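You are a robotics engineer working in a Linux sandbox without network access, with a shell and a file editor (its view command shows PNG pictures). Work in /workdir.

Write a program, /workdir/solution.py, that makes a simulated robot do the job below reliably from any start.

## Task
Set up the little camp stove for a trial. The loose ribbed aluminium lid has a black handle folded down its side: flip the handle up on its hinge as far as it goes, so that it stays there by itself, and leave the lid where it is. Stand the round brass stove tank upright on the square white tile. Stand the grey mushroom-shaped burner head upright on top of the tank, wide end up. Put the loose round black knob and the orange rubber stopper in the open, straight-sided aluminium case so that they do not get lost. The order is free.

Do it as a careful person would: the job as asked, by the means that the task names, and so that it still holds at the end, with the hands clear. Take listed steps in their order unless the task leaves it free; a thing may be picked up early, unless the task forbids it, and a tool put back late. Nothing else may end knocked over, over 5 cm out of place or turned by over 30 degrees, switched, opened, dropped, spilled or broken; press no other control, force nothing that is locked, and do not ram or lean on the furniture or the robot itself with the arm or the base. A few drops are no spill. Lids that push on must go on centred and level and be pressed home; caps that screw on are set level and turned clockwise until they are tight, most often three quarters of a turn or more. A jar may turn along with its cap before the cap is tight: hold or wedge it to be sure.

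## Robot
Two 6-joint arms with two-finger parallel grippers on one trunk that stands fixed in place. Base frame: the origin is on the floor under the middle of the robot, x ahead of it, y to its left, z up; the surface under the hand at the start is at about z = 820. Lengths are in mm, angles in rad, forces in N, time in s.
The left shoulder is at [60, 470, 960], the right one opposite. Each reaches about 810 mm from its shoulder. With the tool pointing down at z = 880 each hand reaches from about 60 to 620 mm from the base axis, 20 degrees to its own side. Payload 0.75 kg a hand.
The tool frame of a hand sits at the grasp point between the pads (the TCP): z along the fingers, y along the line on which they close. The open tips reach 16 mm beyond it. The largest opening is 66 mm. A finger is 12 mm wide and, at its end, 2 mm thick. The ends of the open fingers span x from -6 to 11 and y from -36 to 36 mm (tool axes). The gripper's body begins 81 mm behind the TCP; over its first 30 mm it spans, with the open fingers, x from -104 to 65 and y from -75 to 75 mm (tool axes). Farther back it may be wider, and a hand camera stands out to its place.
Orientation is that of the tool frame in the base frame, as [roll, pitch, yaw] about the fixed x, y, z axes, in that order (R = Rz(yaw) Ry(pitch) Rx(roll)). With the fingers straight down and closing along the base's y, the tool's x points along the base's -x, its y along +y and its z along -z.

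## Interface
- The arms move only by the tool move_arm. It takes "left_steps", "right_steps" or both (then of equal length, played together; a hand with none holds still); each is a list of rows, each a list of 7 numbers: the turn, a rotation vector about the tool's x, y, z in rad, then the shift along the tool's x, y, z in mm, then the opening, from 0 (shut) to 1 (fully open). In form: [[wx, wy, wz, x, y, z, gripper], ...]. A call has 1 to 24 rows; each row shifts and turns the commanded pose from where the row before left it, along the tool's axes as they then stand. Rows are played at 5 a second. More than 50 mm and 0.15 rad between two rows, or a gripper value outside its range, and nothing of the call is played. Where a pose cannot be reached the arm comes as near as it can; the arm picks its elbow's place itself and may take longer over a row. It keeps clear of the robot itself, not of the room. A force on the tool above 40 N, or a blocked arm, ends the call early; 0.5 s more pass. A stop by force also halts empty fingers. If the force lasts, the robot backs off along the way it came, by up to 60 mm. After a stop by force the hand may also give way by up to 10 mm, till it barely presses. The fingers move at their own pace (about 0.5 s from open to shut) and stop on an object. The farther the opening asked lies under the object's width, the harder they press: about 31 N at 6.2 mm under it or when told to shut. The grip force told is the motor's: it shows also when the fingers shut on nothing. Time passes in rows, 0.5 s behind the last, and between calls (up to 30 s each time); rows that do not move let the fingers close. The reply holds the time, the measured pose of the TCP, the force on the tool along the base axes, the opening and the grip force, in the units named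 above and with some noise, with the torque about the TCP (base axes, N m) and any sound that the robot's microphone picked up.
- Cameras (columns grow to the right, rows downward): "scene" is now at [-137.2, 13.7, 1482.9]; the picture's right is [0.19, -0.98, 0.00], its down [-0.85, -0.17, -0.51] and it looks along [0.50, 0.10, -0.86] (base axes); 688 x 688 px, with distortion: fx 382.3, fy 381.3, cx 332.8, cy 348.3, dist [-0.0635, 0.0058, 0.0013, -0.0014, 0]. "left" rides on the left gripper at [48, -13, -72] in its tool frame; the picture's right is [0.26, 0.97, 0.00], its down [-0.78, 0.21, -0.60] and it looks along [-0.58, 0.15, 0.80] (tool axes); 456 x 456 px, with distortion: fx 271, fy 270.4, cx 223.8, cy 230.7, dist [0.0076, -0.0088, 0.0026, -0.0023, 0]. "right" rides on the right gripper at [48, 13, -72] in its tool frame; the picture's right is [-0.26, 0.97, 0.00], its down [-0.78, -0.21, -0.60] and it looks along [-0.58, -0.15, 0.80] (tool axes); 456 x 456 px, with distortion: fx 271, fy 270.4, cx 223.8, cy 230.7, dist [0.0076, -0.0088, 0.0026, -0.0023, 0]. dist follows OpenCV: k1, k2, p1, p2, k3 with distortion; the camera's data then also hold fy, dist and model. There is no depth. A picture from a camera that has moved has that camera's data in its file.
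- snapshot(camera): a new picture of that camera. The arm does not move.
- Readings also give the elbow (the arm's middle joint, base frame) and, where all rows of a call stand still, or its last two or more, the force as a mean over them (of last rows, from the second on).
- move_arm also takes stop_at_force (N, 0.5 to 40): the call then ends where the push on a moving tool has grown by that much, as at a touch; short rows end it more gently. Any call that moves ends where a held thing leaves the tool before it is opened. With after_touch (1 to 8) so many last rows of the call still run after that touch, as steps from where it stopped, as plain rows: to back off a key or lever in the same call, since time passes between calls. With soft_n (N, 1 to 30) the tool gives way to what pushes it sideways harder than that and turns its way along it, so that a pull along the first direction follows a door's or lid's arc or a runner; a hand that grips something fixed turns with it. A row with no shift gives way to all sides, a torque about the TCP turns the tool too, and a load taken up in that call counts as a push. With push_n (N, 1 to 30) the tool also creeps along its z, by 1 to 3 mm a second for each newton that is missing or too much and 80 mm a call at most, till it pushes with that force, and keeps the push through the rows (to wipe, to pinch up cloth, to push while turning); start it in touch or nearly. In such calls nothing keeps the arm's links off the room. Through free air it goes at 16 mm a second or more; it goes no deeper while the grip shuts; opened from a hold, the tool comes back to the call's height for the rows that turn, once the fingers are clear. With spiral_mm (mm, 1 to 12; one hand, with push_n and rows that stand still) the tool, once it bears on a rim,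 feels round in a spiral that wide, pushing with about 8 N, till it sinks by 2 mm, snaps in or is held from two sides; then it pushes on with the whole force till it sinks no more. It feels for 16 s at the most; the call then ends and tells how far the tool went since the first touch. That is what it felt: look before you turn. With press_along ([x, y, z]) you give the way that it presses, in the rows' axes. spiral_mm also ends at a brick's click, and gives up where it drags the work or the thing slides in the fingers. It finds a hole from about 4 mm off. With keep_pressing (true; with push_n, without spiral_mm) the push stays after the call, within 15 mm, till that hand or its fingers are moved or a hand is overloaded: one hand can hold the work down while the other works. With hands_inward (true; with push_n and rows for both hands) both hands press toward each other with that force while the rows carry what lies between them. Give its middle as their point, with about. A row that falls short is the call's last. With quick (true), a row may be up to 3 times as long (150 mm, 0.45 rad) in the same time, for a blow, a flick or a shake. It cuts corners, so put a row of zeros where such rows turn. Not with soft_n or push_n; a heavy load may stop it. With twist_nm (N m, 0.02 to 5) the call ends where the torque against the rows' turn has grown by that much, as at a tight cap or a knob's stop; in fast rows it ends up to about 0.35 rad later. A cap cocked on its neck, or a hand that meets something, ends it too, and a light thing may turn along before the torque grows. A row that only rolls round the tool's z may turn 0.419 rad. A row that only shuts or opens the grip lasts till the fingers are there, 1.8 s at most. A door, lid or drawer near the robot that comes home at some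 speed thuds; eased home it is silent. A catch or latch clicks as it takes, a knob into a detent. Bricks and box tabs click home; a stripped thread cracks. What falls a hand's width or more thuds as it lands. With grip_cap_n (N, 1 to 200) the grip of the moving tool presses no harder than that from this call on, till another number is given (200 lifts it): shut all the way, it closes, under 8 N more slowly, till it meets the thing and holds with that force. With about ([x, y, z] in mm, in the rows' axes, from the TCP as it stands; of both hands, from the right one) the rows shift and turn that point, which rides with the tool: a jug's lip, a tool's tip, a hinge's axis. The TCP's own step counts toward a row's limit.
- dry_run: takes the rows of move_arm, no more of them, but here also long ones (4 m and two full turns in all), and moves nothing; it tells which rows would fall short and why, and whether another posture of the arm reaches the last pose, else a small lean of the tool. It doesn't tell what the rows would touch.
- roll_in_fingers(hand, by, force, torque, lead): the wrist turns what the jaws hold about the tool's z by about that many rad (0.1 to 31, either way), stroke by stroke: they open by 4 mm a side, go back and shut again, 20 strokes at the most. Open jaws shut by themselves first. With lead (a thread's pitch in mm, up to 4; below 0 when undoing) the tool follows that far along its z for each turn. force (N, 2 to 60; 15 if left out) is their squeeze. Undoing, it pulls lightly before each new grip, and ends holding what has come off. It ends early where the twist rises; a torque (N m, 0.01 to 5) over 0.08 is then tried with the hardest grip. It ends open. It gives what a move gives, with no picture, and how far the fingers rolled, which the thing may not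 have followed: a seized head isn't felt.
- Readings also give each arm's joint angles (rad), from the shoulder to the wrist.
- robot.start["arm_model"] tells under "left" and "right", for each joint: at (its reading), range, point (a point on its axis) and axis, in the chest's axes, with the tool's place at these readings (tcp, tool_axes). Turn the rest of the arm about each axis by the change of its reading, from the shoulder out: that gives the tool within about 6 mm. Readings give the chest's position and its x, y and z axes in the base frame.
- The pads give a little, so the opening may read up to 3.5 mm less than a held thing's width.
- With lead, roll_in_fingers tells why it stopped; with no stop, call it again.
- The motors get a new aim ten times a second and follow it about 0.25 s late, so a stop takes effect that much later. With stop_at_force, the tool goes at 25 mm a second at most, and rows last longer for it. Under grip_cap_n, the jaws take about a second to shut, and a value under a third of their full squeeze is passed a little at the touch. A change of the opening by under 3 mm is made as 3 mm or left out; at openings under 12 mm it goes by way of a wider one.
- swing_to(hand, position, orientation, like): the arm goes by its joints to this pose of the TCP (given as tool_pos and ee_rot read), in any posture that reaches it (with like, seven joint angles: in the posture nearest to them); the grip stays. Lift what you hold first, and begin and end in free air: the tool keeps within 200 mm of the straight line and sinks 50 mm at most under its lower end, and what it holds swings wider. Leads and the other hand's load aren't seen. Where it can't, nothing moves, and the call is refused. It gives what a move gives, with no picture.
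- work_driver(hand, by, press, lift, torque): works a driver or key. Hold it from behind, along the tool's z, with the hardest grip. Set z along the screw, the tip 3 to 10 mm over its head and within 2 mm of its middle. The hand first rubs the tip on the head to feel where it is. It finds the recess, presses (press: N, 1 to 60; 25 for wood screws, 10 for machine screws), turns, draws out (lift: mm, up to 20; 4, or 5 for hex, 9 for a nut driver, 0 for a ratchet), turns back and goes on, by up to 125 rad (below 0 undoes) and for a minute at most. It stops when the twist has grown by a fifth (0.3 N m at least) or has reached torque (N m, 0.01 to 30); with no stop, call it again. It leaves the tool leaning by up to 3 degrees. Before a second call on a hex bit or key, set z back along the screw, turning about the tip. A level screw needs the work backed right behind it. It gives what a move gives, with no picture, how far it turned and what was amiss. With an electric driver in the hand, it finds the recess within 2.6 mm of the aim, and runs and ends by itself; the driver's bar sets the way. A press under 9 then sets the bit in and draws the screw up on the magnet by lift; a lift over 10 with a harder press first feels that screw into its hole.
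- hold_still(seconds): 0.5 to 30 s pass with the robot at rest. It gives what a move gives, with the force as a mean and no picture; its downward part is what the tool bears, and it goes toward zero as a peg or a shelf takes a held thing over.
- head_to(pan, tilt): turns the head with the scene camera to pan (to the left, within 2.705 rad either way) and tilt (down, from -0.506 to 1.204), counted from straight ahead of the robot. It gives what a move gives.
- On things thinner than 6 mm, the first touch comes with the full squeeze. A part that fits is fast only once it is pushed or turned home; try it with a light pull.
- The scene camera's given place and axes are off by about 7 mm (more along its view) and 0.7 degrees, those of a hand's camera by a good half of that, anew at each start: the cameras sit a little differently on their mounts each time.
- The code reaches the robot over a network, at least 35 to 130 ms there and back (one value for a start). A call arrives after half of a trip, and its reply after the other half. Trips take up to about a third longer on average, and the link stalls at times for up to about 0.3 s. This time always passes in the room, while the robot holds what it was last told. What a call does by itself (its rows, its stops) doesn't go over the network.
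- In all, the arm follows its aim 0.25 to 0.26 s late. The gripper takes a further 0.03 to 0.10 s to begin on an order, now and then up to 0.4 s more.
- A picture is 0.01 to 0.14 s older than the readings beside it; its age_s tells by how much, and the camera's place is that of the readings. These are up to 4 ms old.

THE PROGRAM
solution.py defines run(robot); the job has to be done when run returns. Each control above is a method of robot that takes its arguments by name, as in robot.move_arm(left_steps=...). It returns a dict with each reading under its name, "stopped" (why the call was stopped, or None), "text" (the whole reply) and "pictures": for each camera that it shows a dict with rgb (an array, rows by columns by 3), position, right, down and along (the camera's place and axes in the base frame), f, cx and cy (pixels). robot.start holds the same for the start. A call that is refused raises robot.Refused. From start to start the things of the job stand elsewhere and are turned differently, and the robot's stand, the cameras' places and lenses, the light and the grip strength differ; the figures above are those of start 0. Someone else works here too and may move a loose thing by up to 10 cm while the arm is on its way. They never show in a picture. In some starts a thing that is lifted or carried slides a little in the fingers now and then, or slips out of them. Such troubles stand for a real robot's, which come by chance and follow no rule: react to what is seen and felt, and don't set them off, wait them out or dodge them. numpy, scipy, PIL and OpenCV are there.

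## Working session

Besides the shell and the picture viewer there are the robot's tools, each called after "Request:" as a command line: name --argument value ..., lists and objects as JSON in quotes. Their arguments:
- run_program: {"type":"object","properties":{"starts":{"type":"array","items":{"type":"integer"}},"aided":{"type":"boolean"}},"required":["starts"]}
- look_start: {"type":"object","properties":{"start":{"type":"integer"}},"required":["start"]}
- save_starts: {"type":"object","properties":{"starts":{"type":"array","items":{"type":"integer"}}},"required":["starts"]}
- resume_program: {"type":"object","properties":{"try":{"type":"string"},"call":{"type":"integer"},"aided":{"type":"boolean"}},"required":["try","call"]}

Start 0 reads:
t: 0.0
left_tool_pos: [260.5, 128.6, 1103.8]
left_ee_rot: [3.133, -0.005, 3.14]
left_wrist_force: [0.4, -1.9, 0.2]
left_ft_torque: [0.01, 0.04, 0.04]
left_finger_gap: 65.9
left_grasp_force: 0.0
left_joint angles: [1.04, 0.148, 0.0, 1.236, 0.0, 1.768, 1.038]
left_elbow: [111.9, 380.8, 1248.1]
right_tool_pos: [269.8, -106.9, 1081.5]
right_ee_rot: [-3.133, -0.005, -3.14]
right_wrist_force: [-0.7, -0.5, -0.3]
right_ft_torque: [0.07, 0.01, -0.03]
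right_finger_gap: 65.9
right_grasp_force: 0.0
right_joint angles: [1.047, 0.222, 0.0, 1.208, 0.0, 1.721, 1.044]
right_elbow: [122.2, -361.9, 1239.0]
chest position: [0.1, -0.0, 959.9]
chest axes: [[1.0, -0.0002, 0.0], [0.0002, 1.0, 0.0], [0.0, 0.0, 1.0]]
head pan, tilt: [0.194, 1.04]
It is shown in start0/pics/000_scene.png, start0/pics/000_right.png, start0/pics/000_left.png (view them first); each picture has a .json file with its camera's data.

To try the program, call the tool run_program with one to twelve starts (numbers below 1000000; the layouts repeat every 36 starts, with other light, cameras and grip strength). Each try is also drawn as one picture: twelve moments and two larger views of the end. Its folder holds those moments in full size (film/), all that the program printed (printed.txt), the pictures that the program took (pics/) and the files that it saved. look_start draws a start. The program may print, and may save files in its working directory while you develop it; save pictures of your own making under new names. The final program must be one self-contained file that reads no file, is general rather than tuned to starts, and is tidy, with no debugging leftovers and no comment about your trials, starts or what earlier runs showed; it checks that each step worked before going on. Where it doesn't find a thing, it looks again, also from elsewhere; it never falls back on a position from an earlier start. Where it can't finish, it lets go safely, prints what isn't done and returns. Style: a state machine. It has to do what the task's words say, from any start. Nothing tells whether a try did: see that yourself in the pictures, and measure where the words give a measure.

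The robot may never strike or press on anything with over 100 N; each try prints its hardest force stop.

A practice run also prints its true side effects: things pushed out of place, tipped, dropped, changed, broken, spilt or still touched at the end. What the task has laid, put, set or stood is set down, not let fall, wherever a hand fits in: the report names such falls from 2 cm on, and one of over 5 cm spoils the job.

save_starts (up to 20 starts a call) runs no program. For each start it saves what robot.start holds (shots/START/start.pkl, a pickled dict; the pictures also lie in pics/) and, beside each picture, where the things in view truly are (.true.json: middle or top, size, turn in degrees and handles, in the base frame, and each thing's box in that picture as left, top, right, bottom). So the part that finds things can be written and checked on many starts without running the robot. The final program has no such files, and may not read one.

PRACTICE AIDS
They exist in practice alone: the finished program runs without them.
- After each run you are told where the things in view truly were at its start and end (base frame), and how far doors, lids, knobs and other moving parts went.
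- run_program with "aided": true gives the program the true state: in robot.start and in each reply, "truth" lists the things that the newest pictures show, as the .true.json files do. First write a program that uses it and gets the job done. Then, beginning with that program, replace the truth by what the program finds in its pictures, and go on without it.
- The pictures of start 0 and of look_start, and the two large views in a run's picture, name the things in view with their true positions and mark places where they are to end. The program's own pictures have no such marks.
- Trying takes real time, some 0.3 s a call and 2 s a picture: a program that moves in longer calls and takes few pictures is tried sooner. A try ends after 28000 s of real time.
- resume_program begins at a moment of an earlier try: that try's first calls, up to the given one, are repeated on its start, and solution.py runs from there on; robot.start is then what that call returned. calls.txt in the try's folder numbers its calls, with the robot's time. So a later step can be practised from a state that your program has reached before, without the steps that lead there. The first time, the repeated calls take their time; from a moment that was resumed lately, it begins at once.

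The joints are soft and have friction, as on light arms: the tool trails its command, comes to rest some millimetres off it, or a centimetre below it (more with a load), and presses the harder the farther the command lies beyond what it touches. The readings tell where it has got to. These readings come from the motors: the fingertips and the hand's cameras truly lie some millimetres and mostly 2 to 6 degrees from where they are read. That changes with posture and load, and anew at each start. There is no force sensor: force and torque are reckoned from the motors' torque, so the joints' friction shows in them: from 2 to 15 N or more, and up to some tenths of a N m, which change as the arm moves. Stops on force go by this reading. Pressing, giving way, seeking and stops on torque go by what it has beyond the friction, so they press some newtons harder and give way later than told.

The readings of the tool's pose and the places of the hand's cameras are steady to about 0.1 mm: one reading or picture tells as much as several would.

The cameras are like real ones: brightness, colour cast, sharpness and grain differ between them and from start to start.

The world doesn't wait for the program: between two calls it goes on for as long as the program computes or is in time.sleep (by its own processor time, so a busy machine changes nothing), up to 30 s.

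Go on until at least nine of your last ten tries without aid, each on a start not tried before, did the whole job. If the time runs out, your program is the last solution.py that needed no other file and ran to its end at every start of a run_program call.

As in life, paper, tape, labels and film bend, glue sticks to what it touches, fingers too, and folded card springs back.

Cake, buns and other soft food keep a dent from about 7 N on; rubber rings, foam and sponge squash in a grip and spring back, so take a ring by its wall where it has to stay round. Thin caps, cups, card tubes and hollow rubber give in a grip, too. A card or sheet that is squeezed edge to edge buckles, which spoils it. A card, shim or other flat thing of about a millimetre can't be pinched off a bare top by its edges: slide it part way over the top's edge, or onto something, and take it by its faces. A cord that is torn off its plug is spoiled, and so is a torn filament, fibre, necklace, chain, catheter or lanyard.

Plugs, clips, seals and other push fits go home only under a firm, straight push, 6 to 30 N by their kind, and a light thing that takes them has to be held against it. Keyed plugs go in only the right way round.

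```bash
cd /workdir; ls -laR . | head -50; cat start0/pics/*.json; nproc; free -g; python3 -c "import cv2, numpy, scipy; print(cv2.__version__, numpy.__version__, scipy.__version__)"; pip list 2>/dev/null
```

```text
.:
total 16
drwxr-xr-x  4 agent agent 4096 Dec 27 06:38 .
drwxr-xr-x 22 root  root  4096 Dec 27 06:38 ..
drwxr-xr-x  2 agent agent 4096 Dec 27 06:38 pics
drwxr-xr-x  3 agent agent 4096 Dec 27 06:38 start0

./pics:
total 8
drwxr-xr-x 2 agent agent 4096 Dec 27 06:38 .
drwxr-xr-x 4 agent agent 4096 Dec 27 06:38 ..

./start0:
total 12
drwxr-xr-x 3 agent agent 4096 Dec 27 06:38 .
drwxr-xr-x 4 agent agent 4096 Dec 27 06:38 ..
drwxr-xr-x 2 agent agent 4096 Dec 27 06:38 pics

./start0/pics:
total 1148
drwxr-xr-x 2 agent agent   4096 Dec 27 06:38 .
drwxr-xr-x 3 agent agent   4096 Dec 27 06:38 ..
-rw-r--r-- 1 agent agent    274 Jan  1  1970 000_left.json
-rw-r--r-- 1 agent agent 276077 Jan  1  1970 000_left.png
-rw-r--r-- 1 agent agent    274 Jan  1  1970 000_right.json
-rw-r--r-- 1 agent agent 305531 Jan  1  1970 000_right.png
-rw-r--r-- 1 agent agent    274 Jan  1  1970 000_scene.json
-rw-r--r-- 1 agent agent 567061 Jan  1  1970 000_scene.png
{"position": [213.1, 114.3, 1176.0], "right": [-0.2558, 0.9666, 0.0106], "down": [0.7789, 0.1996, 0.5945], "along": [0.5726, 0.1603, -0.804], "f": 271.0, "cx": 223.8, "cy": 230.7, "fy": 270.4, "dist": [0.0076, -0.0088, 0.0026, -0.0023, 0], "model": "radial", "age_s": 0.043}{"position": [222.1, -94.2, 1154.4], "right": [0.2528, 0.9675, -0.0099], "down": [0.7794, -0.1975, 0.5945], "along": [0.5732, -0.158, -0.804], "f": 271.0, "cx": 223.8, "cy": 230.7, "fy": 270.4, "dist": [0.0076, -0.0088, 0.0026, -0.0023, 0], "model": "radial", "age_s": 0.03}{"position": [-137.2, 13.7, 1482.9], "right": [0.1918, -0.9814, 0.0], "down": [-0.8467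, -0.1655, -0.5057], "along": [0.4963, 0.097, -0.8627], "f": 382.3, "cx": 332.8, "cy": 348.3, "fy": 381.3, "dist": [-0.0635, 0.0058, 0.0013, -0.0014, 0], "model": "radial", "age_s": 0.026}2
               total        used        free      shared  buff/cache   available
Mem:               3           0           3           0           0           3
Swap:              0           0           0
4.12.0 2.3.5 1.16.1
```

View /workdir/start0/pics/000_scene.png

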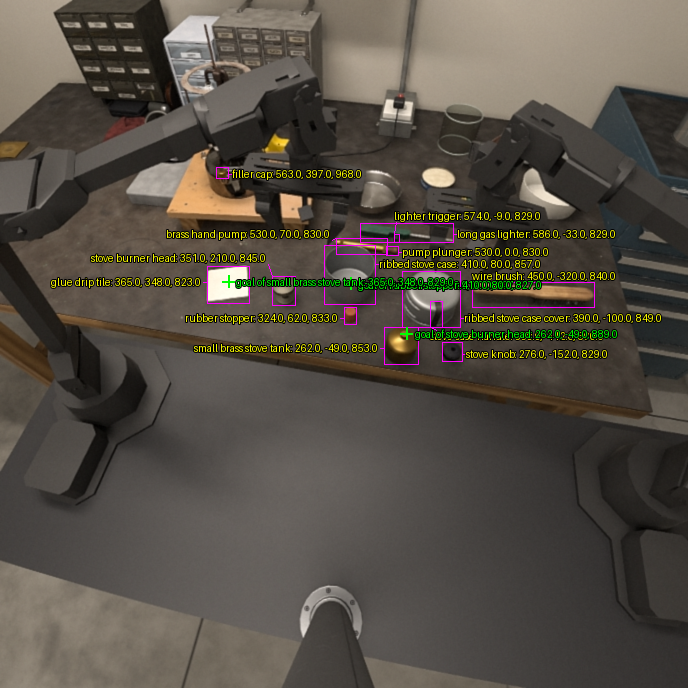

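View /workdir/start0/pics/000_right.png

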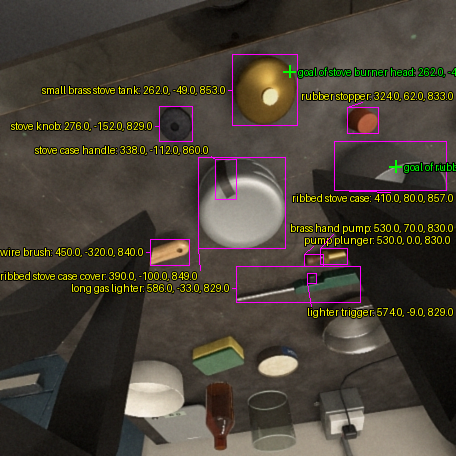

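View /workdir/start0/pics/000_left.png

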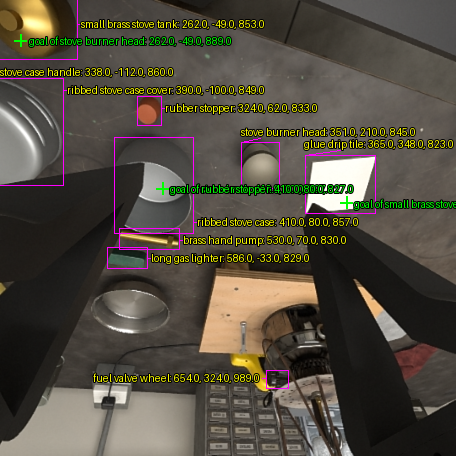

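Request:
save_starts --starts '[0,1,2,3,4,5,6,7,8,9,10,11,12,13,14,15,16,17,18,19]'

```text
shots/0: start.pkl, pics/000_scene.true.json, pics/000_right.true.json, pics/000_left.true.json
shots/1: start.pkl, pics/000_scene.true.json, pics/000_right.true.json, pics/000_left.true.json
shots/2: start.pkl, pics/000_scene.true.json, pics/000_right.true.json, pics/000_left.true.json
shots/3: start.pkl, pics/000_scene.true.json, pics/000_right.true.json, pics/000_left.true.json
shots/4: start.pkl, pics/000_scene.true.json, pics/000_right.true.json, pics/000_left.true.json
shots/5: start.pkl, pics/000_scene.true.json, pics/000_right.true.json, pics/000_left.true.json
shots/6: start.pkl, pics/000_scene.true.json, pics/000_right.true.json, pics/000_left.true.json
shots/7: start.pkl, pics/000_scene.true.json, pics/000_right.true.json, pics/000_left.true.json
shots/8: start.pkl, pics/000_scene.true.json, pics/000_right.true.json, pics/000_left.true.json
shots/9: start.pkl, pics/000_scene.true.json, pics/000_right.true.json, pics/000_left.true.json
shots/10: start.pkl, pics/000_scene.true.json, pics/000_right.true.json, pics/000_left.true.json
shots/11: start.pkl, pics/000_scene.true.json, pics/000_right.true.json, pics/000_left.true.json
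shots/12: start.pkl, pics/000_scene.true.json, pics/000_right.true.json, pics/000_left.true.json
shots/13: start.pkl, pics/000_scene.true.json, pics/000_right.true.json, pics/000_left.true.json
shots/14: start.pkl, pics/000_scene.true.json, pics/000_right.true.json, pics/000_left.true.json
shots/15: start.pkl, pics/000_scene.true.json, pics/000_right.true.json, pics/000_left.true.json
shots/16: start.pkl, pics/000_scene.true.json, pics/000_right.true.json, pics/000_left.true.json
shots/17: start.pkl, pics/000_scene.true.json, pics/000_right.true.json, pics/000_left.true.json
shots/18: start.pkl, pics/000_scene.true.json, pics/000_right.true.json, pics/000_left.true.json
shots/19: start.pkl, pics/000_scene.true.json, pics/000_right.true.json, pics/000_left.true.json
```

```bash
cd /workdir; ls shots/0 shots/0/pics; cat shots/0/pics/000_scene.true.json; echo; cat shots/0/pics/000_right.true.json; python3 -c "
import pickle
d=pickle.load(open('shots/0/start.pkl','rb'))
for k,v in d.items():
    if k=='pictures':
        for c,p in v.items(): print(c,{a:(b if a!='rgb' else b.shape) for a,b in p.items()})
    else: print(k,':',v)
"
```

```text
shots/0:
pics
start.pkl

shots/0/pics:
000_left.json
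000_left.png
000_left.true.json
000_right.json
000_right.png
000_right.true.json
000_scene.json
000_scene.png
000_scene.true.json
{"time_s": 0.0, "things": [{"name": "stove case handle", "centre": [338.0, -112.0, 860.0], "handles": [[334.0, -113.0, 866.0]], "moves": "turns", "axis": [0.22, -0.98, 0.0], "pivot": [334.0, -113.0, 824.0], "now": -0.0, "shut_open": [0.0, 90.0], "box": [430, 301, 442, 327]}, {"name": "stove knob", "centre": [276.0, -152.0, 829.0], "size": [36.0, 36.0, 18.0], "yaw": -54.0, "tilt": 0, "foot_top_z": [820.0, 838.0], "box": [442, 342, 462, 361]}, {"name": "ribbed stove case", "centre": [410.0, 80.0, 857.0], "size": [105.0, 105.0, 75.0], "yaw": -90.0, "tilt": 0, "foot_top_z": [820.0, 895.0], "box": [324, 245, 375, 304]}, {"name": "rubber stopper", "centre": [324.0, 62.0, 833.0], "size": [27.0, 27.0, 26.0], "yaw": 178.0, "tilt": 0, "foot_top_z": [820.0, 846.0], "box": [344, 307, 356, 324]}, {"name": "small brass stove tank", "centre": [262.0, -49.0, 853.0], "size": [62.0, 62.0, 66.0], "yaw": 86.0, "tilt": 0, "foot_top_z": [820.0, 886.0], "box": [384, 327, 418, 364]}, {"name": "glue drip tile", "centre": [365.0, 348.0, 823.0], "size": [90.0, 90.0, 6.0], "yaw": -160.0, "tilt": 0, "foot_top_z": [820.0, 826.0], "box": [207, 266, 249, 303]}, {"name": "stove burner head", "centre": [351.0, 210.0, 845.0], "size": [48.0, 48.0, 50.0], "yaw": 55.0, "tilt": 0, "foot_top_z": [820.0, 870.0], "box": [272, 276, 295, 305]}, {"name": "ribbed stove case cover", "centre": [390.0, -100.0, 849.0], "size": [111.0, 111.0, 58.0], "yaw": -90.0, "tilt": 0, "foot_top_z": [820.0, 878.0], "box": [402, 271, 460, 327]}, {"name": "pump plunger", "centre": [530.0, 0.0, 830.0], "handles": [[530.0, -11.0, 830.0]], "moves": "slides", "axis": [0.0, -1.0, 0.0], "now": 0.0, "shut_open": [0.0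, 90.0], "box": [386, 246, 398, 255]}, {"name": "brass hand pump", "centre": [530.0, 70.0, 830.0], "size": [20.0, 24.0, 120.0], "yaw": 90.0, "tilt": 90, "foot_top_z": [820.0, 840.0], "box": [336, 238, 387, 254]}, {"name": "wire brush", "centre": [450.0, -320.0, 840.0], "size": [266.0, 30.0, 40.0], "yaw": -82.0, "tilt": 0, "foot_top_z": [820.0, 860.0], "handles": [[439.0, -245.0, 853.0]], "box": [472, 282, 594, 307]}, {"name": "lighter trigger", "centre": [574.0, -9.0, 829.0], "moves": "slides", "axis": [0.0, 1.0, 0.0], "now": -0.0, "shut_open": [0.0, 9.0], "box": [394, 234, 399, 242]}, {"name": "filler cap", "centre": [563.0, 397.0, 968.0], "size": [22.0, 22.0, 18.0], "yaw": -90.0, "tilt": 0, "foot_top_z": [959.0, 977.0], "box": [216, 167, 228, 178]}, {"name": "long gas lighter", "centre": [586.0, -33.0, 829.0], "size": [226.0, 27.0, 19.0], "yaw": -90.0, "tilt": 0, "foot_top_z": [820.0, 839.0], "box": [360, 223, 453, 242]}, {"name": "fuel valve wheel", "centre": [654.0, 324.0, 989.0], "handles": [[654.0, 321.0, 989.0]], "moves": "turns", "axis": [0.05, -1.0, 0.0], "pivot": [654.0, 326.0, 989.0], "now": 0.0, "shut_open": [0.0, 180.0]}]}
{"time_s": 0.0, "things": [{"name": "stove case handle", "centre": [338.0, -112.0, 860.0], "handles": [[334.0, -113.0, 866.0]], "moves": "turns", "axis": [0.22, -0.98, 0.0], "pivot": [334.0, -113.0, 824.0], "now": -0.0, "shut_open": [0.0, 90.0], "box": [215, 159, 236, 199]}, {"name": "stove knob", "centre": [276.0, -152.0, 829.0], "size": [36.0, 36.0, 18.0], "yaw": -54.0, "tilt": 0, "foot_top_z": [820.0, 838.0], "box": [159, 106, 192, 141]}, {"name": "ribbed stove case", "centre": [410.0, 80.0, 857.0], "size": [105.0, 105.0, 75.0], "yaw": -90.0, "tilt": 0, "foot_top_z": [820.0, 895.0], "box": [334, 141, 446, 190]}, {"name": "rubber stopper",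 "centre": [324.0, 62.0, 833.0], "size": [27.0, 27.0, 26.0], "yaw": 178.0, "tilt": 0, "foot_top_z": [820.0, 846.0], "box": [347, 107, 378, 133]}, {"name": "small brass stove tank", "centre": [262.0, -49.0, 853.0], "size": [62.0, 62.0, 66.0], "yaw": 86.0, "tilt": 0, "foot_top_z": [820.0, 886.0], "box": [232, 54, 297, 125]}, {"name": "glue drip tile", "centre": [365.0, 348.0, 823.0], "size": [90.0, 90.0, 6.0], "yaw": -160.0, "tilt": 0, "foot_top_z": [820.0, 826.0]}, {"name": "stove burner head", "centre": [351.0, 210.0, 845.0], "size": [48.0, 48.0, 50.0], "yaw": 55.0, "tilt": 0, "foot_top_z": [820.0, 870.0]}, {"name": "ribbed stove case cover", "centre": [390.0, -100.0, 849.0], "size": [111.0, 111.0, 58.0], "yaw": -90.0, "tilt": 0, "foot_top_z": [820.0, 878.0], "box": [198, 157, 285, 248]}, {"name": "pump plunger", "centre": [530.0, 0.0, 830.0], "handles": [[530.0, -11.0, 830.0]], "moves": "slides", "axis": [0.0, -1.0, 0.0], "now": 0.0, "shut_open": [0.0, 90.0], "box": [304, 254, 323, 266]}, {"name": "brass hand pump", "centre": [530.0, 70.0, 830.0], "size": [20.0, 24.0, 120.0], "yaw": 90.0, "tilt": 90, "foot_top_z": [820.0, 840.0], "box": [320, 248, 347, 264]}, {"name": "wire brush", "centre": [450.0, -320.0, 840.0], "size": [266.0, 30.0, 40.0], "yaw": -82.0, "tilt": 0, "foot_top_z": [820.0, 860.0], "handles": [[439.0, -245.0, 853.0]], "box": [150, 239, 189, 265]}, {"name": "lighter trigger", "centre": [574.0, -9.0, 829.0], "moves": "slides", "axis": [0.0, 1.0, 0.0], "now": -0.0, "shut_open": [0.0, 9.0], "box": [307, 273, 316, 283]}, {"name": "filler cap", "centre": [563.0, 397.0, 968.0], "size": [22.0, 22.0, 18.0], "yaw": -90.0, "tilt": 0, "foot_top_z": [959.0, 977.0]}, {"name": "long gas lighter", "centre": [586.0, -33.0, 829.0], "size": [226.0, 27.0, 19.0], "yaw": -90.0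, "tilt": 0, "foot_top_z": [820.0, 839.0], "box": [236, 266, 360, 302]}, {"name": "fuel valve wheel", "centre": [654.0, 324.0, 989.0], "handles": [[654.0, 321.0, 989.0]], "moves": "turns", "axis": [0.05, -1.0, 0.0], "pivot": [654.0, 326.0, 989.0], "now": 0.0, "shut_open": [0.0, 180.0]}]}stopped : None
text : t: 0.0
left_tool_pos: [260.5, 128.6, 1103.8]
left_ee_rot: [3.133, -0.005, 3.14]
left_wrist_force: [0.4, -1.9, 0.2]
left_ft_torque: [0.01, 0.04, 0.04]
left_finger_gap: 65.9
left_grasp_force: 0.0
left_joint angles: [1.04, 0.148, 0.0, 1.236, 0.0, 1.768, 1.038]
left_elbow: [111.9, 380.8, 1248.1]
right_tool_pos: [269.8, -106.9, 1081.5]
right_ee_rot: [-3.133, -0.005, -3.14]
right_wrist_force: [-0.7, -0.5, -0.3]
right_ft_torque: [0.07, 0.01, -0.03]
right_finger_gap: 65.9
right_grasp_force: 0.0
right_joint angles: [1.047, 0.222, 0.0, 1.208, 0.0, 1.721, 1.044]
right_elbow: [122.2, -361.9, 1239.0]
chest position: [0.1, -0.0, 959.9]
chest axes: [[1.0, -0.0002, 0.0], [0.0002, 1.0, 0.0], [0.0, 0.0, 1.0]]
head pan, tilt: [0.194, 1.04]
t : 0.0
left_tool_pos : [260.5, 128.6, 1103.8]
left_ee_rot : [3.133, -0.005, 3.14]
left_wrist_force : [0.4, -1.9, 0.2]
left_ft_torque : [0.01, 0.04, 0.04]
left_finger_gap : 65.9
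left_grasp_force : 0.0
left_joint angles : [1.04, 0.148, 0.0, 1.236, 0.0, 1.768, 1.038]
left_elbow : [111.9, 380.8, 1248.1]
right_tool_pos : [269.8, -106.9, 1081.5]
right_ee_rot : [-3.133, -0.005, -3.14]
right_wrist_force : [-0.7, -0.5, -0.3]
right_ft_torque : [0.07, 0.01, -0.03]
right_finger_gap : 65.9
right_grasp_force : 0.0
right_joint angles : [1.047, 0.222, 0.0, 1.208, 0.0, 1.721, 1.044]
right_elbow : [122.2, -361.9, 1239.0]
chest position : [0.1, -0.0, 959.9]
chest axes : [[1.0, -0.0002, 0.0], [0.0002, 1.0, 0.0], [0.0, 0.0, 1.0]]
head pan, tilt : [0.194, 1.04]
scene {'position': array([-137.2,   13.7, 1482.9]), 'right': array([ 0.1918, -0.9814,  0.    ]), 'down': array([-0.8467, -0.1655, -0.5057]), 'along': array([ 0.4963,  0.097 , -0.8627]), 'f': 382.3, 'cx': 332.8, 'cy': 348.3, 'fy': 381.3, 'dist': array([-0.0635,  0.0058,  0.0013, -0.0014,  0.    ]), 'model': 'radial', 'age_s': 0.026, 'rgb': (688, 688, 3)}
right {'position': array([ 222.1,  -94.2, 1154.4]), 'right': array([ 0.2528,  0.9675, -0.0099]), 'down': array([ 0.7794, -0.1975,  0.5945]), 'along': array([ 0.5732, -0.158 , -0.804 ]), 'f': 271.0, 'cx': 223.8, 'cy': 230.7, 'fy': 270.4, 'dist': array([ 0.0076, -0.0088,  0.0026, -0.0023,  0.    ]), 'model': 'radial', 'age_s': 0.03, 'rgb': (456, 456, 3)}
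left {'position': array([ 213.1,  114.3, 1176. ]), 'right': array([-0.2558,  0.9666,  0.0106]), 'down': array([0.7789, 0.1996, 0.5945]), 'along': array([ 0.5726,  0.1603, -0.804 ]), 'f': 271.0, 'cx': 223.8, 'cy': 230.7, 'fy': 270.4, 'dist': array([ 0.0076, -0.0088,  0.0026, -0.0023,  0.    ]), 'model': 'radial', 'age_s': 0.043, 'rgb': (456, 456, 3)}
arm_model : {'left': {'at': [1.04004, 0.14853, 0.0, 1.23534, 0.0, 1.76889, 1.03795], 'range': [[-3.05433, 3.05433], [-1.81514, 1.22173], [0.0, 0.0], [0.03491, 3.10669], [-3.05433, 3.05433], [-1.8326, 2.19911], [-3.05433, 3.05433]], 'point': [[60.0, 470.0, -48.0], [60.0, 470.0, 0.0], [60.0, 470.0, 0.0], [112.3, 380.9, 287.9], [211.7, 211.4, 325.1], [261.5, 126.7, 343.7], [260.9, 127.7, 238.9]], 'axis': [[0.0, 0.0, -1.0], [0.8625, 0.5061, 0.0], [0.0, 0.0, 0.0], [0.8625, 0.5061, 0.0], [-0.4973, 0.8474, -0.1859], [0.8625, 0.5061, 0.0001], [0.0056, -0.0096, 0.9999]], 'slides': [False, False, False, False, False, False, False], 'tcp': [260.4, 128.6, 143.9], 'tool_axes': [[-1.0, 0.0014, 0.0048], [0.0015, 1.0, 0.0096], [-0.0048, 0.0096, -0.9999]]}, 'right': {'at': [1.04632, 0.22253, 0.0, 1.20864, 0.00035, 1.72072, 1.04336], 'range': [[-3.05433, 3.05433], [-1.81514, 1.22173], [0.0, 0.0], [0.03491, 3.10669], [-3.05433, 3.05433], [-1.8326, 2.19911], [-3.05433, 3.05433]], 'point': [[60.0, -470.0, -48.1], [60.0, -470.0, 0.0], [60.0, -470.0, 0.0], [122.2, -362.4, 279.5], [221.4, -191.0, 307.3], [271.0, -105.3, 321.2], [270.4, -106.2, 216.5]], 'axis': [[0.0, 0.0, 1.0], [-0.8656, 0.5007, 0.0], [0.0, 0.0, 0.0], [-0.8656, 0.5007, 0.0], [0.4958, 0.8572, 0.1392], [-0.8656, 0.5007, 0.0003], [-0.0053, -0.0087, -0.9999]], 'slides': [False, False, False, False, False, False, False], 'tcp': [270.0, -107.0, 121.5], 'tool_axes': [[-1.0, -0.0022, 0.0045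], [-0.0023, 1.0, -0.0086], [-0.0045, -0.0086, -1.0]]}}
```

View /workdir/shots/0/pics/000_scene.png

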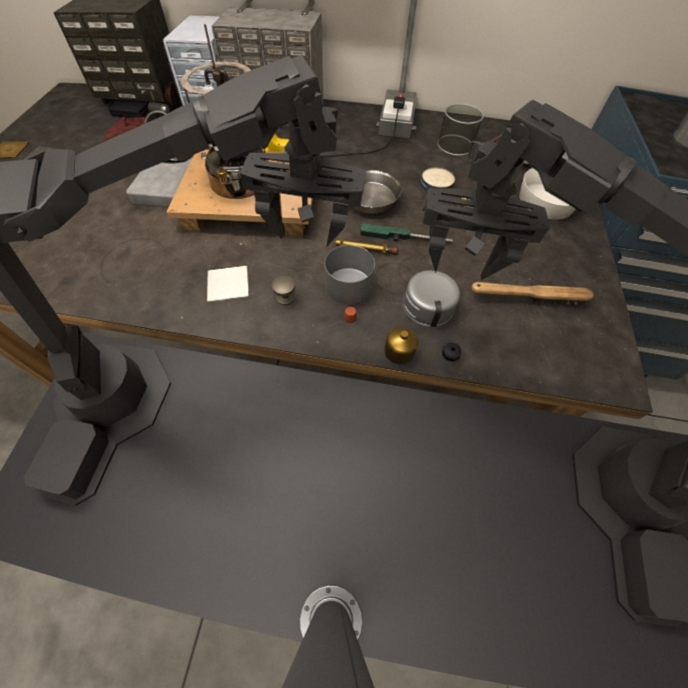

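```bash
cd /workdir; mkdir -p tmp; cat > tmp/tab.py <<'E'
import json,glob,pickle,sys
import numpy as np
for s in range(int(sys.argv[1]),int(sys.argv[2])):
    T={}
    for c in ('scene','left','right'):
        for t in json.load(open(f'shots/{s}/pics/000_{c}.true.json'))['things']:
            T.setdefault(t['name'],t)
    d=pickle.load(open(f'shots/{s}/start.pkl','rb'))
    f=lambda n:(' '.join('%4d'%v for v in T[n]['centre'][:2]) if n in T else '   ?    ?')
    h=T.get('stove case handle',{})
    print(s,'|tank',f('small brass stove tank'),'|tile',f('glue drip tile'),'|head',f('stove burner head'),'|case',f('ribbed stove case'),'|lid',f('ribbed stove case cover'),'|knob',f('stove knob'),'|stop',f('rubber stopper'),'|h',h.get('pivot'),h.get('axis'),T['glue drip tile']['foot_top_z'])
E
python3 tmp/tab.py 0 20
python3 -c "
from PIL import Image
im=Image.open('shots/0/pics/000_scene.png').crop((190,220,490,380)).resize((1500,800),Image.LANCZOS); im.save('tmp/a.png')
W=Image.new('RGB',(4*460,3*330))
for i in range(12):
    W.paste(Image.open(f'shots/{i+1}/pics/000_scene.png').crop((114,100,574,430)),((i%4)*460,(i//4)*330))
W.save('tmp/b.png')
"
```

```text
0 |tank  262  -49 |tile  365  348 |head  351  210 |case  410   80 |lid  390 -100 |knob  276 -152 |stop  324   62 |h [334.0, -113.0, 824.0] [0.22, -0.98, 0.0] [820.0, 826.0]
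1 |tank  267  -92 |tile  432  281 |head  257   67 |case  402   42 |lid  390 -200 |knob  295 -179 |stop  332  -87 |h [334.0, -212.0, 824.0] [0.22, -0.98, 0.0] [820.0, 826.0]
2 |tank  301   30 |tile  493  252 |head  302  312 |case  440   85 |lid  440 -100 |knob  306 -125 |stop  322  152 |h [384.0, -113.0, 824.0] [0.22, -0.98, 0.0] [820.0, 826.0]
3 |tank  320  -22 |tile  390  365 |head  367  190 |case  444   93 |lid  440 -100 |knob  321 -109 |stop  351   89 |h [384.0, -113.0, 824.0] [0.22, -0.98, 0.0] [820.0, 826.0]
4 |tank  296  -15 |tile  346  338 |head  288  185 |case  420  106 |lid  390 -150 |knob  281 -115 |stop  300   57 |h [334.0, -162.0, 824.0] [0.22, -0.98, 0.0] [820.0, 826.0]
5 |tank  270  -99 |tile  318  292 |head  404  145 |case  427   11 |lid  390 -150 |knob  285 -178 |stop  235   16 |h [334.0, -163.0, 824.0] [0.22, -0.98, 0.0] [820.0, 826.0]
6 |tank  419  -88 |tile  450  198 |head  349  236 |case  447   42 |lid  440 -200 |knob  318 -254 |stop  335   46 |h [384.0, -212.0, 824.0] [0.22, -0.98, 0.0] [820.0, 826.0]
7 |tank  253   29 |tile  416  216 |head  319  154 |case  372   28 |lid  390 -100 |knob  242 -129 |stop  239  126 |h [334.0, -113.0, 824.0] [0.22, -0.98, 0.0] [820.0, 826.0]
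8 |tank  259   61 |tile  327  364 |head  354  207 |case  405   86 |lid  390 -100 |knob  256 -109 |stop  244  233 |h [334.0, -113.0, 824.0] [0.22, -0.98, 0.0] [820.0, 826.0]
9 |tank  250  -78 |tile  295  230 |head  357  118 |case  384  -11 |lid  390 -200 |knob  254 -181 |stop  271   -3 |h [334.0, -212.0, 824.0] [0.22, -0.98, 0.0] [820.0, 826.0]
10 |tank  281  -12 |tile  303  311 |head  317  189 |case  442   57 |lid  390 -150 |knob  249 -173 |stop  317   82 |h [334.0, -162.0, 824.0] [0.22, -0.98, 0.0] [820.0, 826.0]
11 |tank  328 -103 |tile  403  300 |head  353  125 |case  464   50 |lid  440 -200 |knob  310 -221 |stop  298  -25 |h [384.0, -212.0, 824.0] [0.22, -0.98, 0.0] [820.0, 826.0]
12 |tank  247  -34 |tile  334  335 |head  247  142 |case  441    8 |lid  390 -150 |knob  245 -111 |stop  360  162 |h [334.0, -163.0, 824.0] [0.22, -0.98, 0.0] [820.0, 826.0]
13 |tank  335 -115 |tile  403  276 |head  300   35 |case  476   47 |lid  440 -200 |knob  324 -213 |stop  366  -18 |h [384.0, -212.0, 824.0] [0.22, -0.98, 0.0] [820.0, 826.0]
14 |tank  274  -22 |tile  404  281 |head  283  160 |case  429   86 |lid  390 -100 |knob  245 -116 |stop  293   62 |h [334.0, -113.0, 824.0] [0.22, -0.98, 0.0] [820.0, 826.0]
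15 |tank  288  -30 |tile  427  170 |head  273  188 |case  425   28 |lid  390 -150 |knob  256 -191 |stop  272   41 |h [334.0, -162.0, 824.0] [0.22, -0.98, 0.0] [820.0, 826.0]
16 |tank  309  -60 |tile  485  299 |head  366  274 |case  450  126 |lid  440 -150 |knob  314 -170 |stop  359   81 |h [384.0, -163.0, 824.0] [0.22, -0.98, 0.0] [820.0, 826.0]
17 |tank  306   22 |tile  359  328 |head  394  169 |case  471   41 |lid  440 -100 |knob  308 -106 |stop  330  146 |h [384.0, -112.0, 824.0] [0.22, -0.98, 0.0] [820.0, 826.0]
18 |tank  304  -86 |tile  351  184 |head  341   82 |case  479    3 |lid  440 -200 |knob  289 -170 |stop  370   -9 |h [384.0, -213.0, 824.0] [0.22, -0.98, 0.0] [820.0, 826.0]
19 |tank  295   12 |tile  383  241 |head  250  244 |case  420  109 |lid  390 -100 |knob  294  -84 |stop  268  100 |h [334.0, -112.0, 824.0] [0.22, -0.98, 0.0] [820.0, 826.0]
```

View /workdir/tmp/a.png

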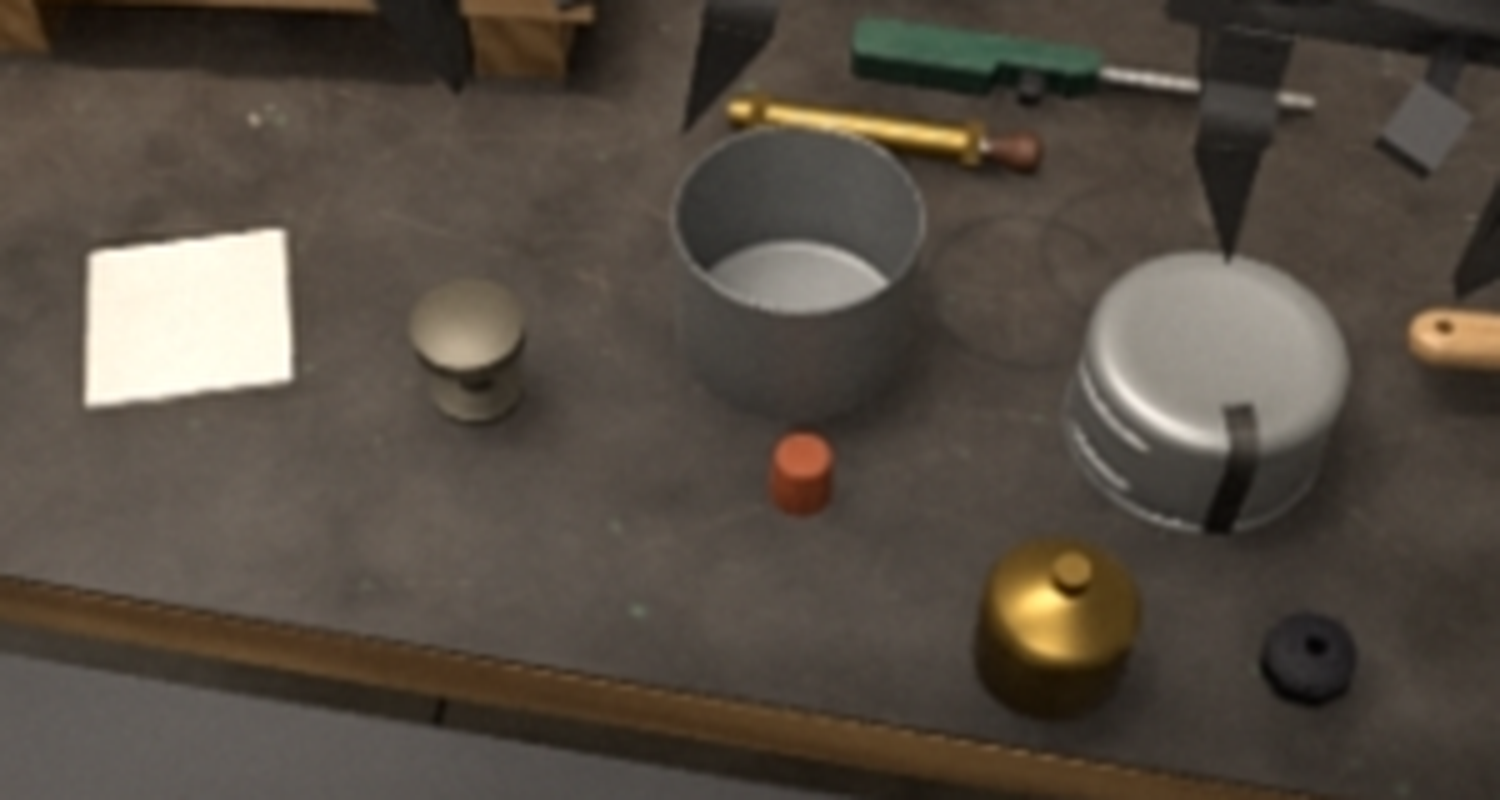

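View /workdir/tmp/b.png

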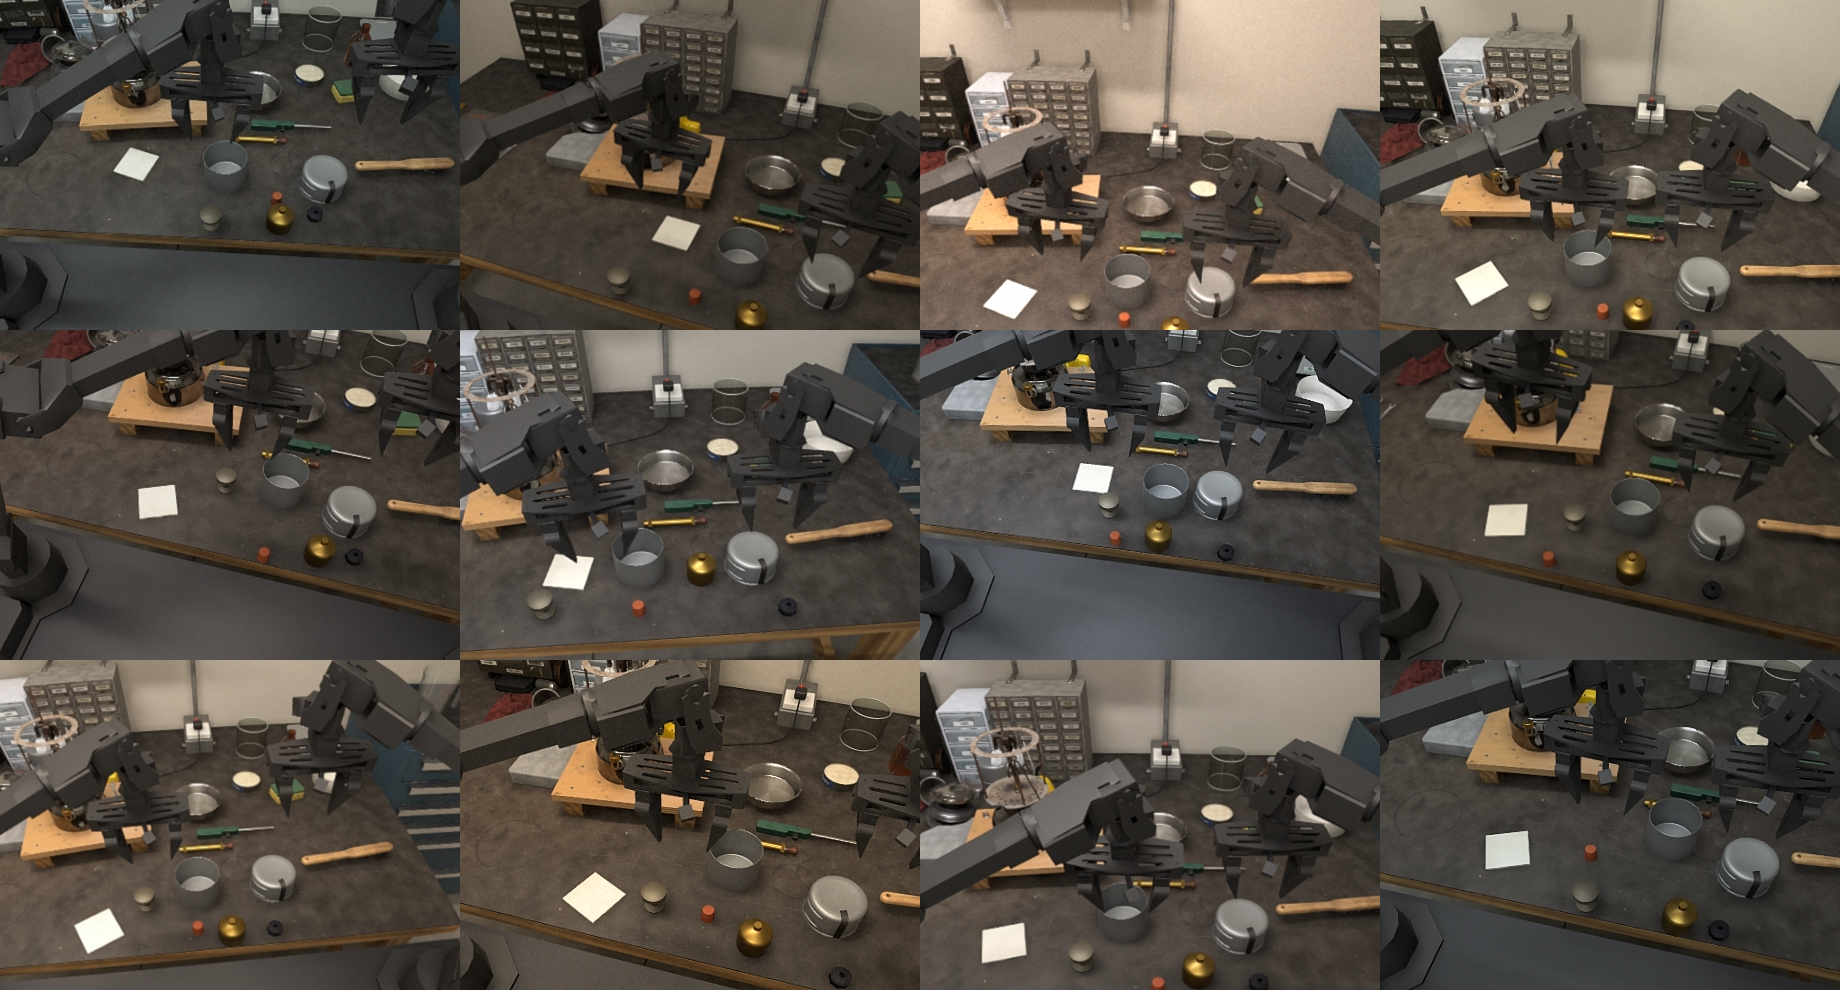

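Request:
save_starts --starts '[20,21,22,23,24,25,26,27,28,29,30,31,32,33,34,35]'

```text
shots/20: start.pkl, pics/000_scene.true.json, pics/000_right.true.json, pics/000_left.true.json
shots/21: start.pkl, pics/000_scene.true.json, pics/000_right.true.json, pics/000_left.true.json
shots/22: start.pkl, pics/000_scene.true.json, pics/000_right.true.json, pics/000_left.true.json
shots/23: start.pkl, pics/000_scene.true.json, pics/000_right.true.json, pics/000_left.true.json
shots/24: start.pkl, pics/000_scene.true.json, pics/000_right.true.json, pics/000_left.true.json
shots/25: start.pkl, pics/000_scene.true.json, pics/000_right.true.json, pics/000_left.true.json
shots/26: start.pkl, pics/000_scene.true.json, pics/000_right.true.json, pics/000_left.true.json
shots/27: start.pkl, pics/000_scene.true.json, pics/000_right.true.json, pics/000_left.true.json
shots/28: start.pkl, pics/000_scene.true.json, pics/000_right.true.json, pics/000_left.true.json
shots/29: start.pkl, pics/000_scene.true.json, pics/000_right.true.json, pics/000_left.true.json
shots/30: start.pkl, pics/000_scene.true.json, pics/000_right.true.json, pics/000_left.true.json
shots/31: start.pkl, pics/000_scene.true.json, pics/000_right.true.json, pics/000_left.true.json
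shots/32: start.pkl, pics/000_scene.true.json, pics/000_right.true.json, pics/000_left.true.json
shots/33: start.pkl, pics/000_scene.true.json, pics/000_right.true.json, pics/000_left.true.json
shots/34: start.pkl, pics/000_scene.true.json, pics/000_right.true.json, pics/000_left.true.json
shots/35: start.pkl, pics/000_scene.true.json, pics/000_right.true.json, pics/000_left.true.json
```

```bash
cd /workdir; python3 tmp/tab.py 20 36
cat > solution.py <<'E'
import numpy as np, pickle
from scipy.spatial.transform import Rotation as Rot
DOWN=np.diag([-1.,1,-1])
def Rz(a): return Rot.from_rotvec([0,0,a]).as_matrix()
def Ry(a): return Rot.from_rotvec([0,a,0]).as_matrix()
def run(robot):
    log=[robot.start]
    last=[robot.start]
    def pose(h):
        r=last[0]; return np.array(r[h+'_tool_pos']),Rot.from_euler('xyz',r[h+'_ee_rot']).as_matrix()
    cmd={h:pose(h) for h in('left','right')}
    def go(h,p,R,g=1.0,step=30):
        p0,R0=cmd[h]; p=np.array(p,float)
        w=Rot.from_matrix(R0.T@R).as_rotvec()
        n=int(max(1,np.ceil(np.linalg.norm(p-p0)/step),np.ceil(np.linalg.norm(w)/0.12)))
        rows=[];Rc=R0
        for i in range(n):
            rows.append([*(w/n),*(Rc.T@(p-p0)/n),g]); Rc=Rc@Rot.from_rotvec(w/n).as_matrix()
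        r=robot.move_arm(**{h+'_steps':[[float(v) for v in x] for x in rows]})
        last[0]=r; log.append(r); cmd[h]=(p,R)
        pm,Rm=pose(h)
        print(h,'cmd',p,'err',np.round(pm-p,1),'rot err',np.round(np.degrees(Rot.from_matrix(Rm@R.T).as_rotvec()),2),r['stopped'],list(r['pictures']),r[h+'_wrist_force'],r['t'])
        return r
    def snap(c):
        r=robot.snapshot(camera=c); log.append(r); print('snap',c,list(r.keys()),list(r['pictures']))
    r=go('right',[270,-120,960],DOWN); print(r['text'])
    snap('right')
    go('right',[290,-120,915],DOWN)
    go('right',[330,-120,915],DOWN)
    go('right',[335,-113,915],Rz(np.pi/2)@DOWN)
    go('right',[335,-130,915],Rz(np.pi/2)@Rot.from_rotvec([0,-0.4,0]).as_matrix()@DOWN)
    go('right',[262,-49,930],DOWN)
    go('right',[250,-49,915],Ry(-0.5)@DOWN)
    go('right',[250,-200,1000],DOWN)
    go('left',[351,210,960],DOWN)
    go('left',[340,210,900],Ry(-0.5)@DOWN)
    go('left',[300,210,860],Ry(-0.7)@DOWN)
    go('left',[300,210,960],DOWN)
    go('left',[324,62,920],DOWN)
    go('left',[400,80,950],DOWN)
    snap('scene')
    pickle.dump(log,open('log.pkl','wb'))
E
```

```text
20 |tank  305   36 |tile  326  361 |head  340  253 |case  441  106 |lid  440 -100 |knob  319 -101 |stop  319  172 |h [384.0, -113.0, 824.0] [0.22, -0.98, 0.0] [820.0, 826.0]
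21 |tank  286  -12 |tile  395  319 |head  335  208 |case  401   62 |lid  390 -150 |knob  258 -165 |stop  240   75 |h [334.0, -163.0, 824.0] [0.22, -0.98, 0.0] [820.0, 826.0]
22 |tank  260   36 |tile  310  346 |head  297  237 |case  414  166 |lid  390 -100 |knob  244  -74 |stop  361   70 |h [334.0, -113.0, 824.0] [0.22, -0.98, 0.0] [820.0, 826.0]
23 |tank  268 -102 |tile  395  372 |head  302  103 |case  412   -4 |lid  390 -150 |knob  269 -183 |stop  254   27 |h [334.0, -162.0, 824.0] [0.22, -0.98, 0.0] [820.0, 826.0]
24 |tank  315   34 |tile  333  361 |head  312  184 |case  460  111 |lid  440 -100 |knob  340 -157 |stop  313  117 |h [384.0, -113.0, 824.0] [0.22, -0.98, 0.0] [820.0, 826.0]
25 |tank  318  -81 |tile  348  283 |head  428  172 |case  442   30 |lid  440 -150 |knob  336 -199 |stop  291   22 |h [384.0, -163.0, 824.0] [0.22, -0.98, 0.0] [820.0, 826.0]
26 |tank  280  -62 |tile  306  298 |head  247   90 |case  416    9 |lid  390 -200 |knob  289 -211 |stop  265    8 |h [334.0, -213.0, 824.0] [0.22, -0.98, 0.0] [820.0, 826.0]
27 |tank  331  -11 |tile  380  300 |head  324  191 |case  467   65 |lid  440 -100 |knob  312 -123 |stop  324   93 |h [384.0, -113.0, 824.0] [0.22, -0.98, 0.0] [820.0, 826.0]
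28 |tank  327  -64 |tile  359  345 |head  311  168 |case  451   78 |lid  440 -150 |knob  321 -159 |stop  342   19 |h [384.0, -162.0, 824.0] [0.22, -0.98, 0.0] [820.0, 826.0]
29 |tank  260  -70 |tile  300  330 |head  281  172 |case  428   61 |lid  390 -150 |knob  257 -154 |stop  254  100 |h [334.0, -162.0, 824.0] [0.22, -0.98, 0.0] [820.0, 826.0]
30 |tank  254  -25 |tile  307  395 |head  248  235 |case  389  160 |lid  390 -100 |knob  255 -140 |stop  375   38 |h [334.0, -112.0, 824.0] [0.22, -0.98, 0.0] [820.0, 826.0]
31 |tank  263  -39 |tile  375  299 |head  273   99 |case  406   47 |lid  390 -150 |knob  271 -169 |stop  241   34 |h [334.0, -162.0, 824.0] [0.22, -0.98, 0.0] [820.0, 826.0]
32 |tank  265  -60 |tile  295  248 |head  320  137 |case  433   17 |lid  390 -150 |knob  273 -154 |stop  272   36 |h [334.0, -162.0, 824.0] [0.22, -0.98, 0.0] [820.0, 826.0]
33 |tank  328  -39 |tile  469  369 |head  335  296 |case  424  125 |lid  440 -150 |knob  296 -151 |stop  284  116 |h [384.0, -163.0, 824.0] [0.22, -0.98, 0.0] [820.0, 826.0]
34 |tank  300  -37 |tile  425  185 |head  269  232 |case  434   20 |lid  390 -150 |knob  281 -134 |stop  301   48 |h [334.0, -163.0, 824.0] [0.22, -0.98, 0.0] [820.0, 826.0]
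35 |tank  268  -85 |tile  418  213 |head  300  203 |case  420  -42 |lid  390 -200 |knob  285 -185 |stop  287   76 |h [334.0, -212.0, 824.0] [0.22, -0.98, 0.0] [820.0, 826.0]
```

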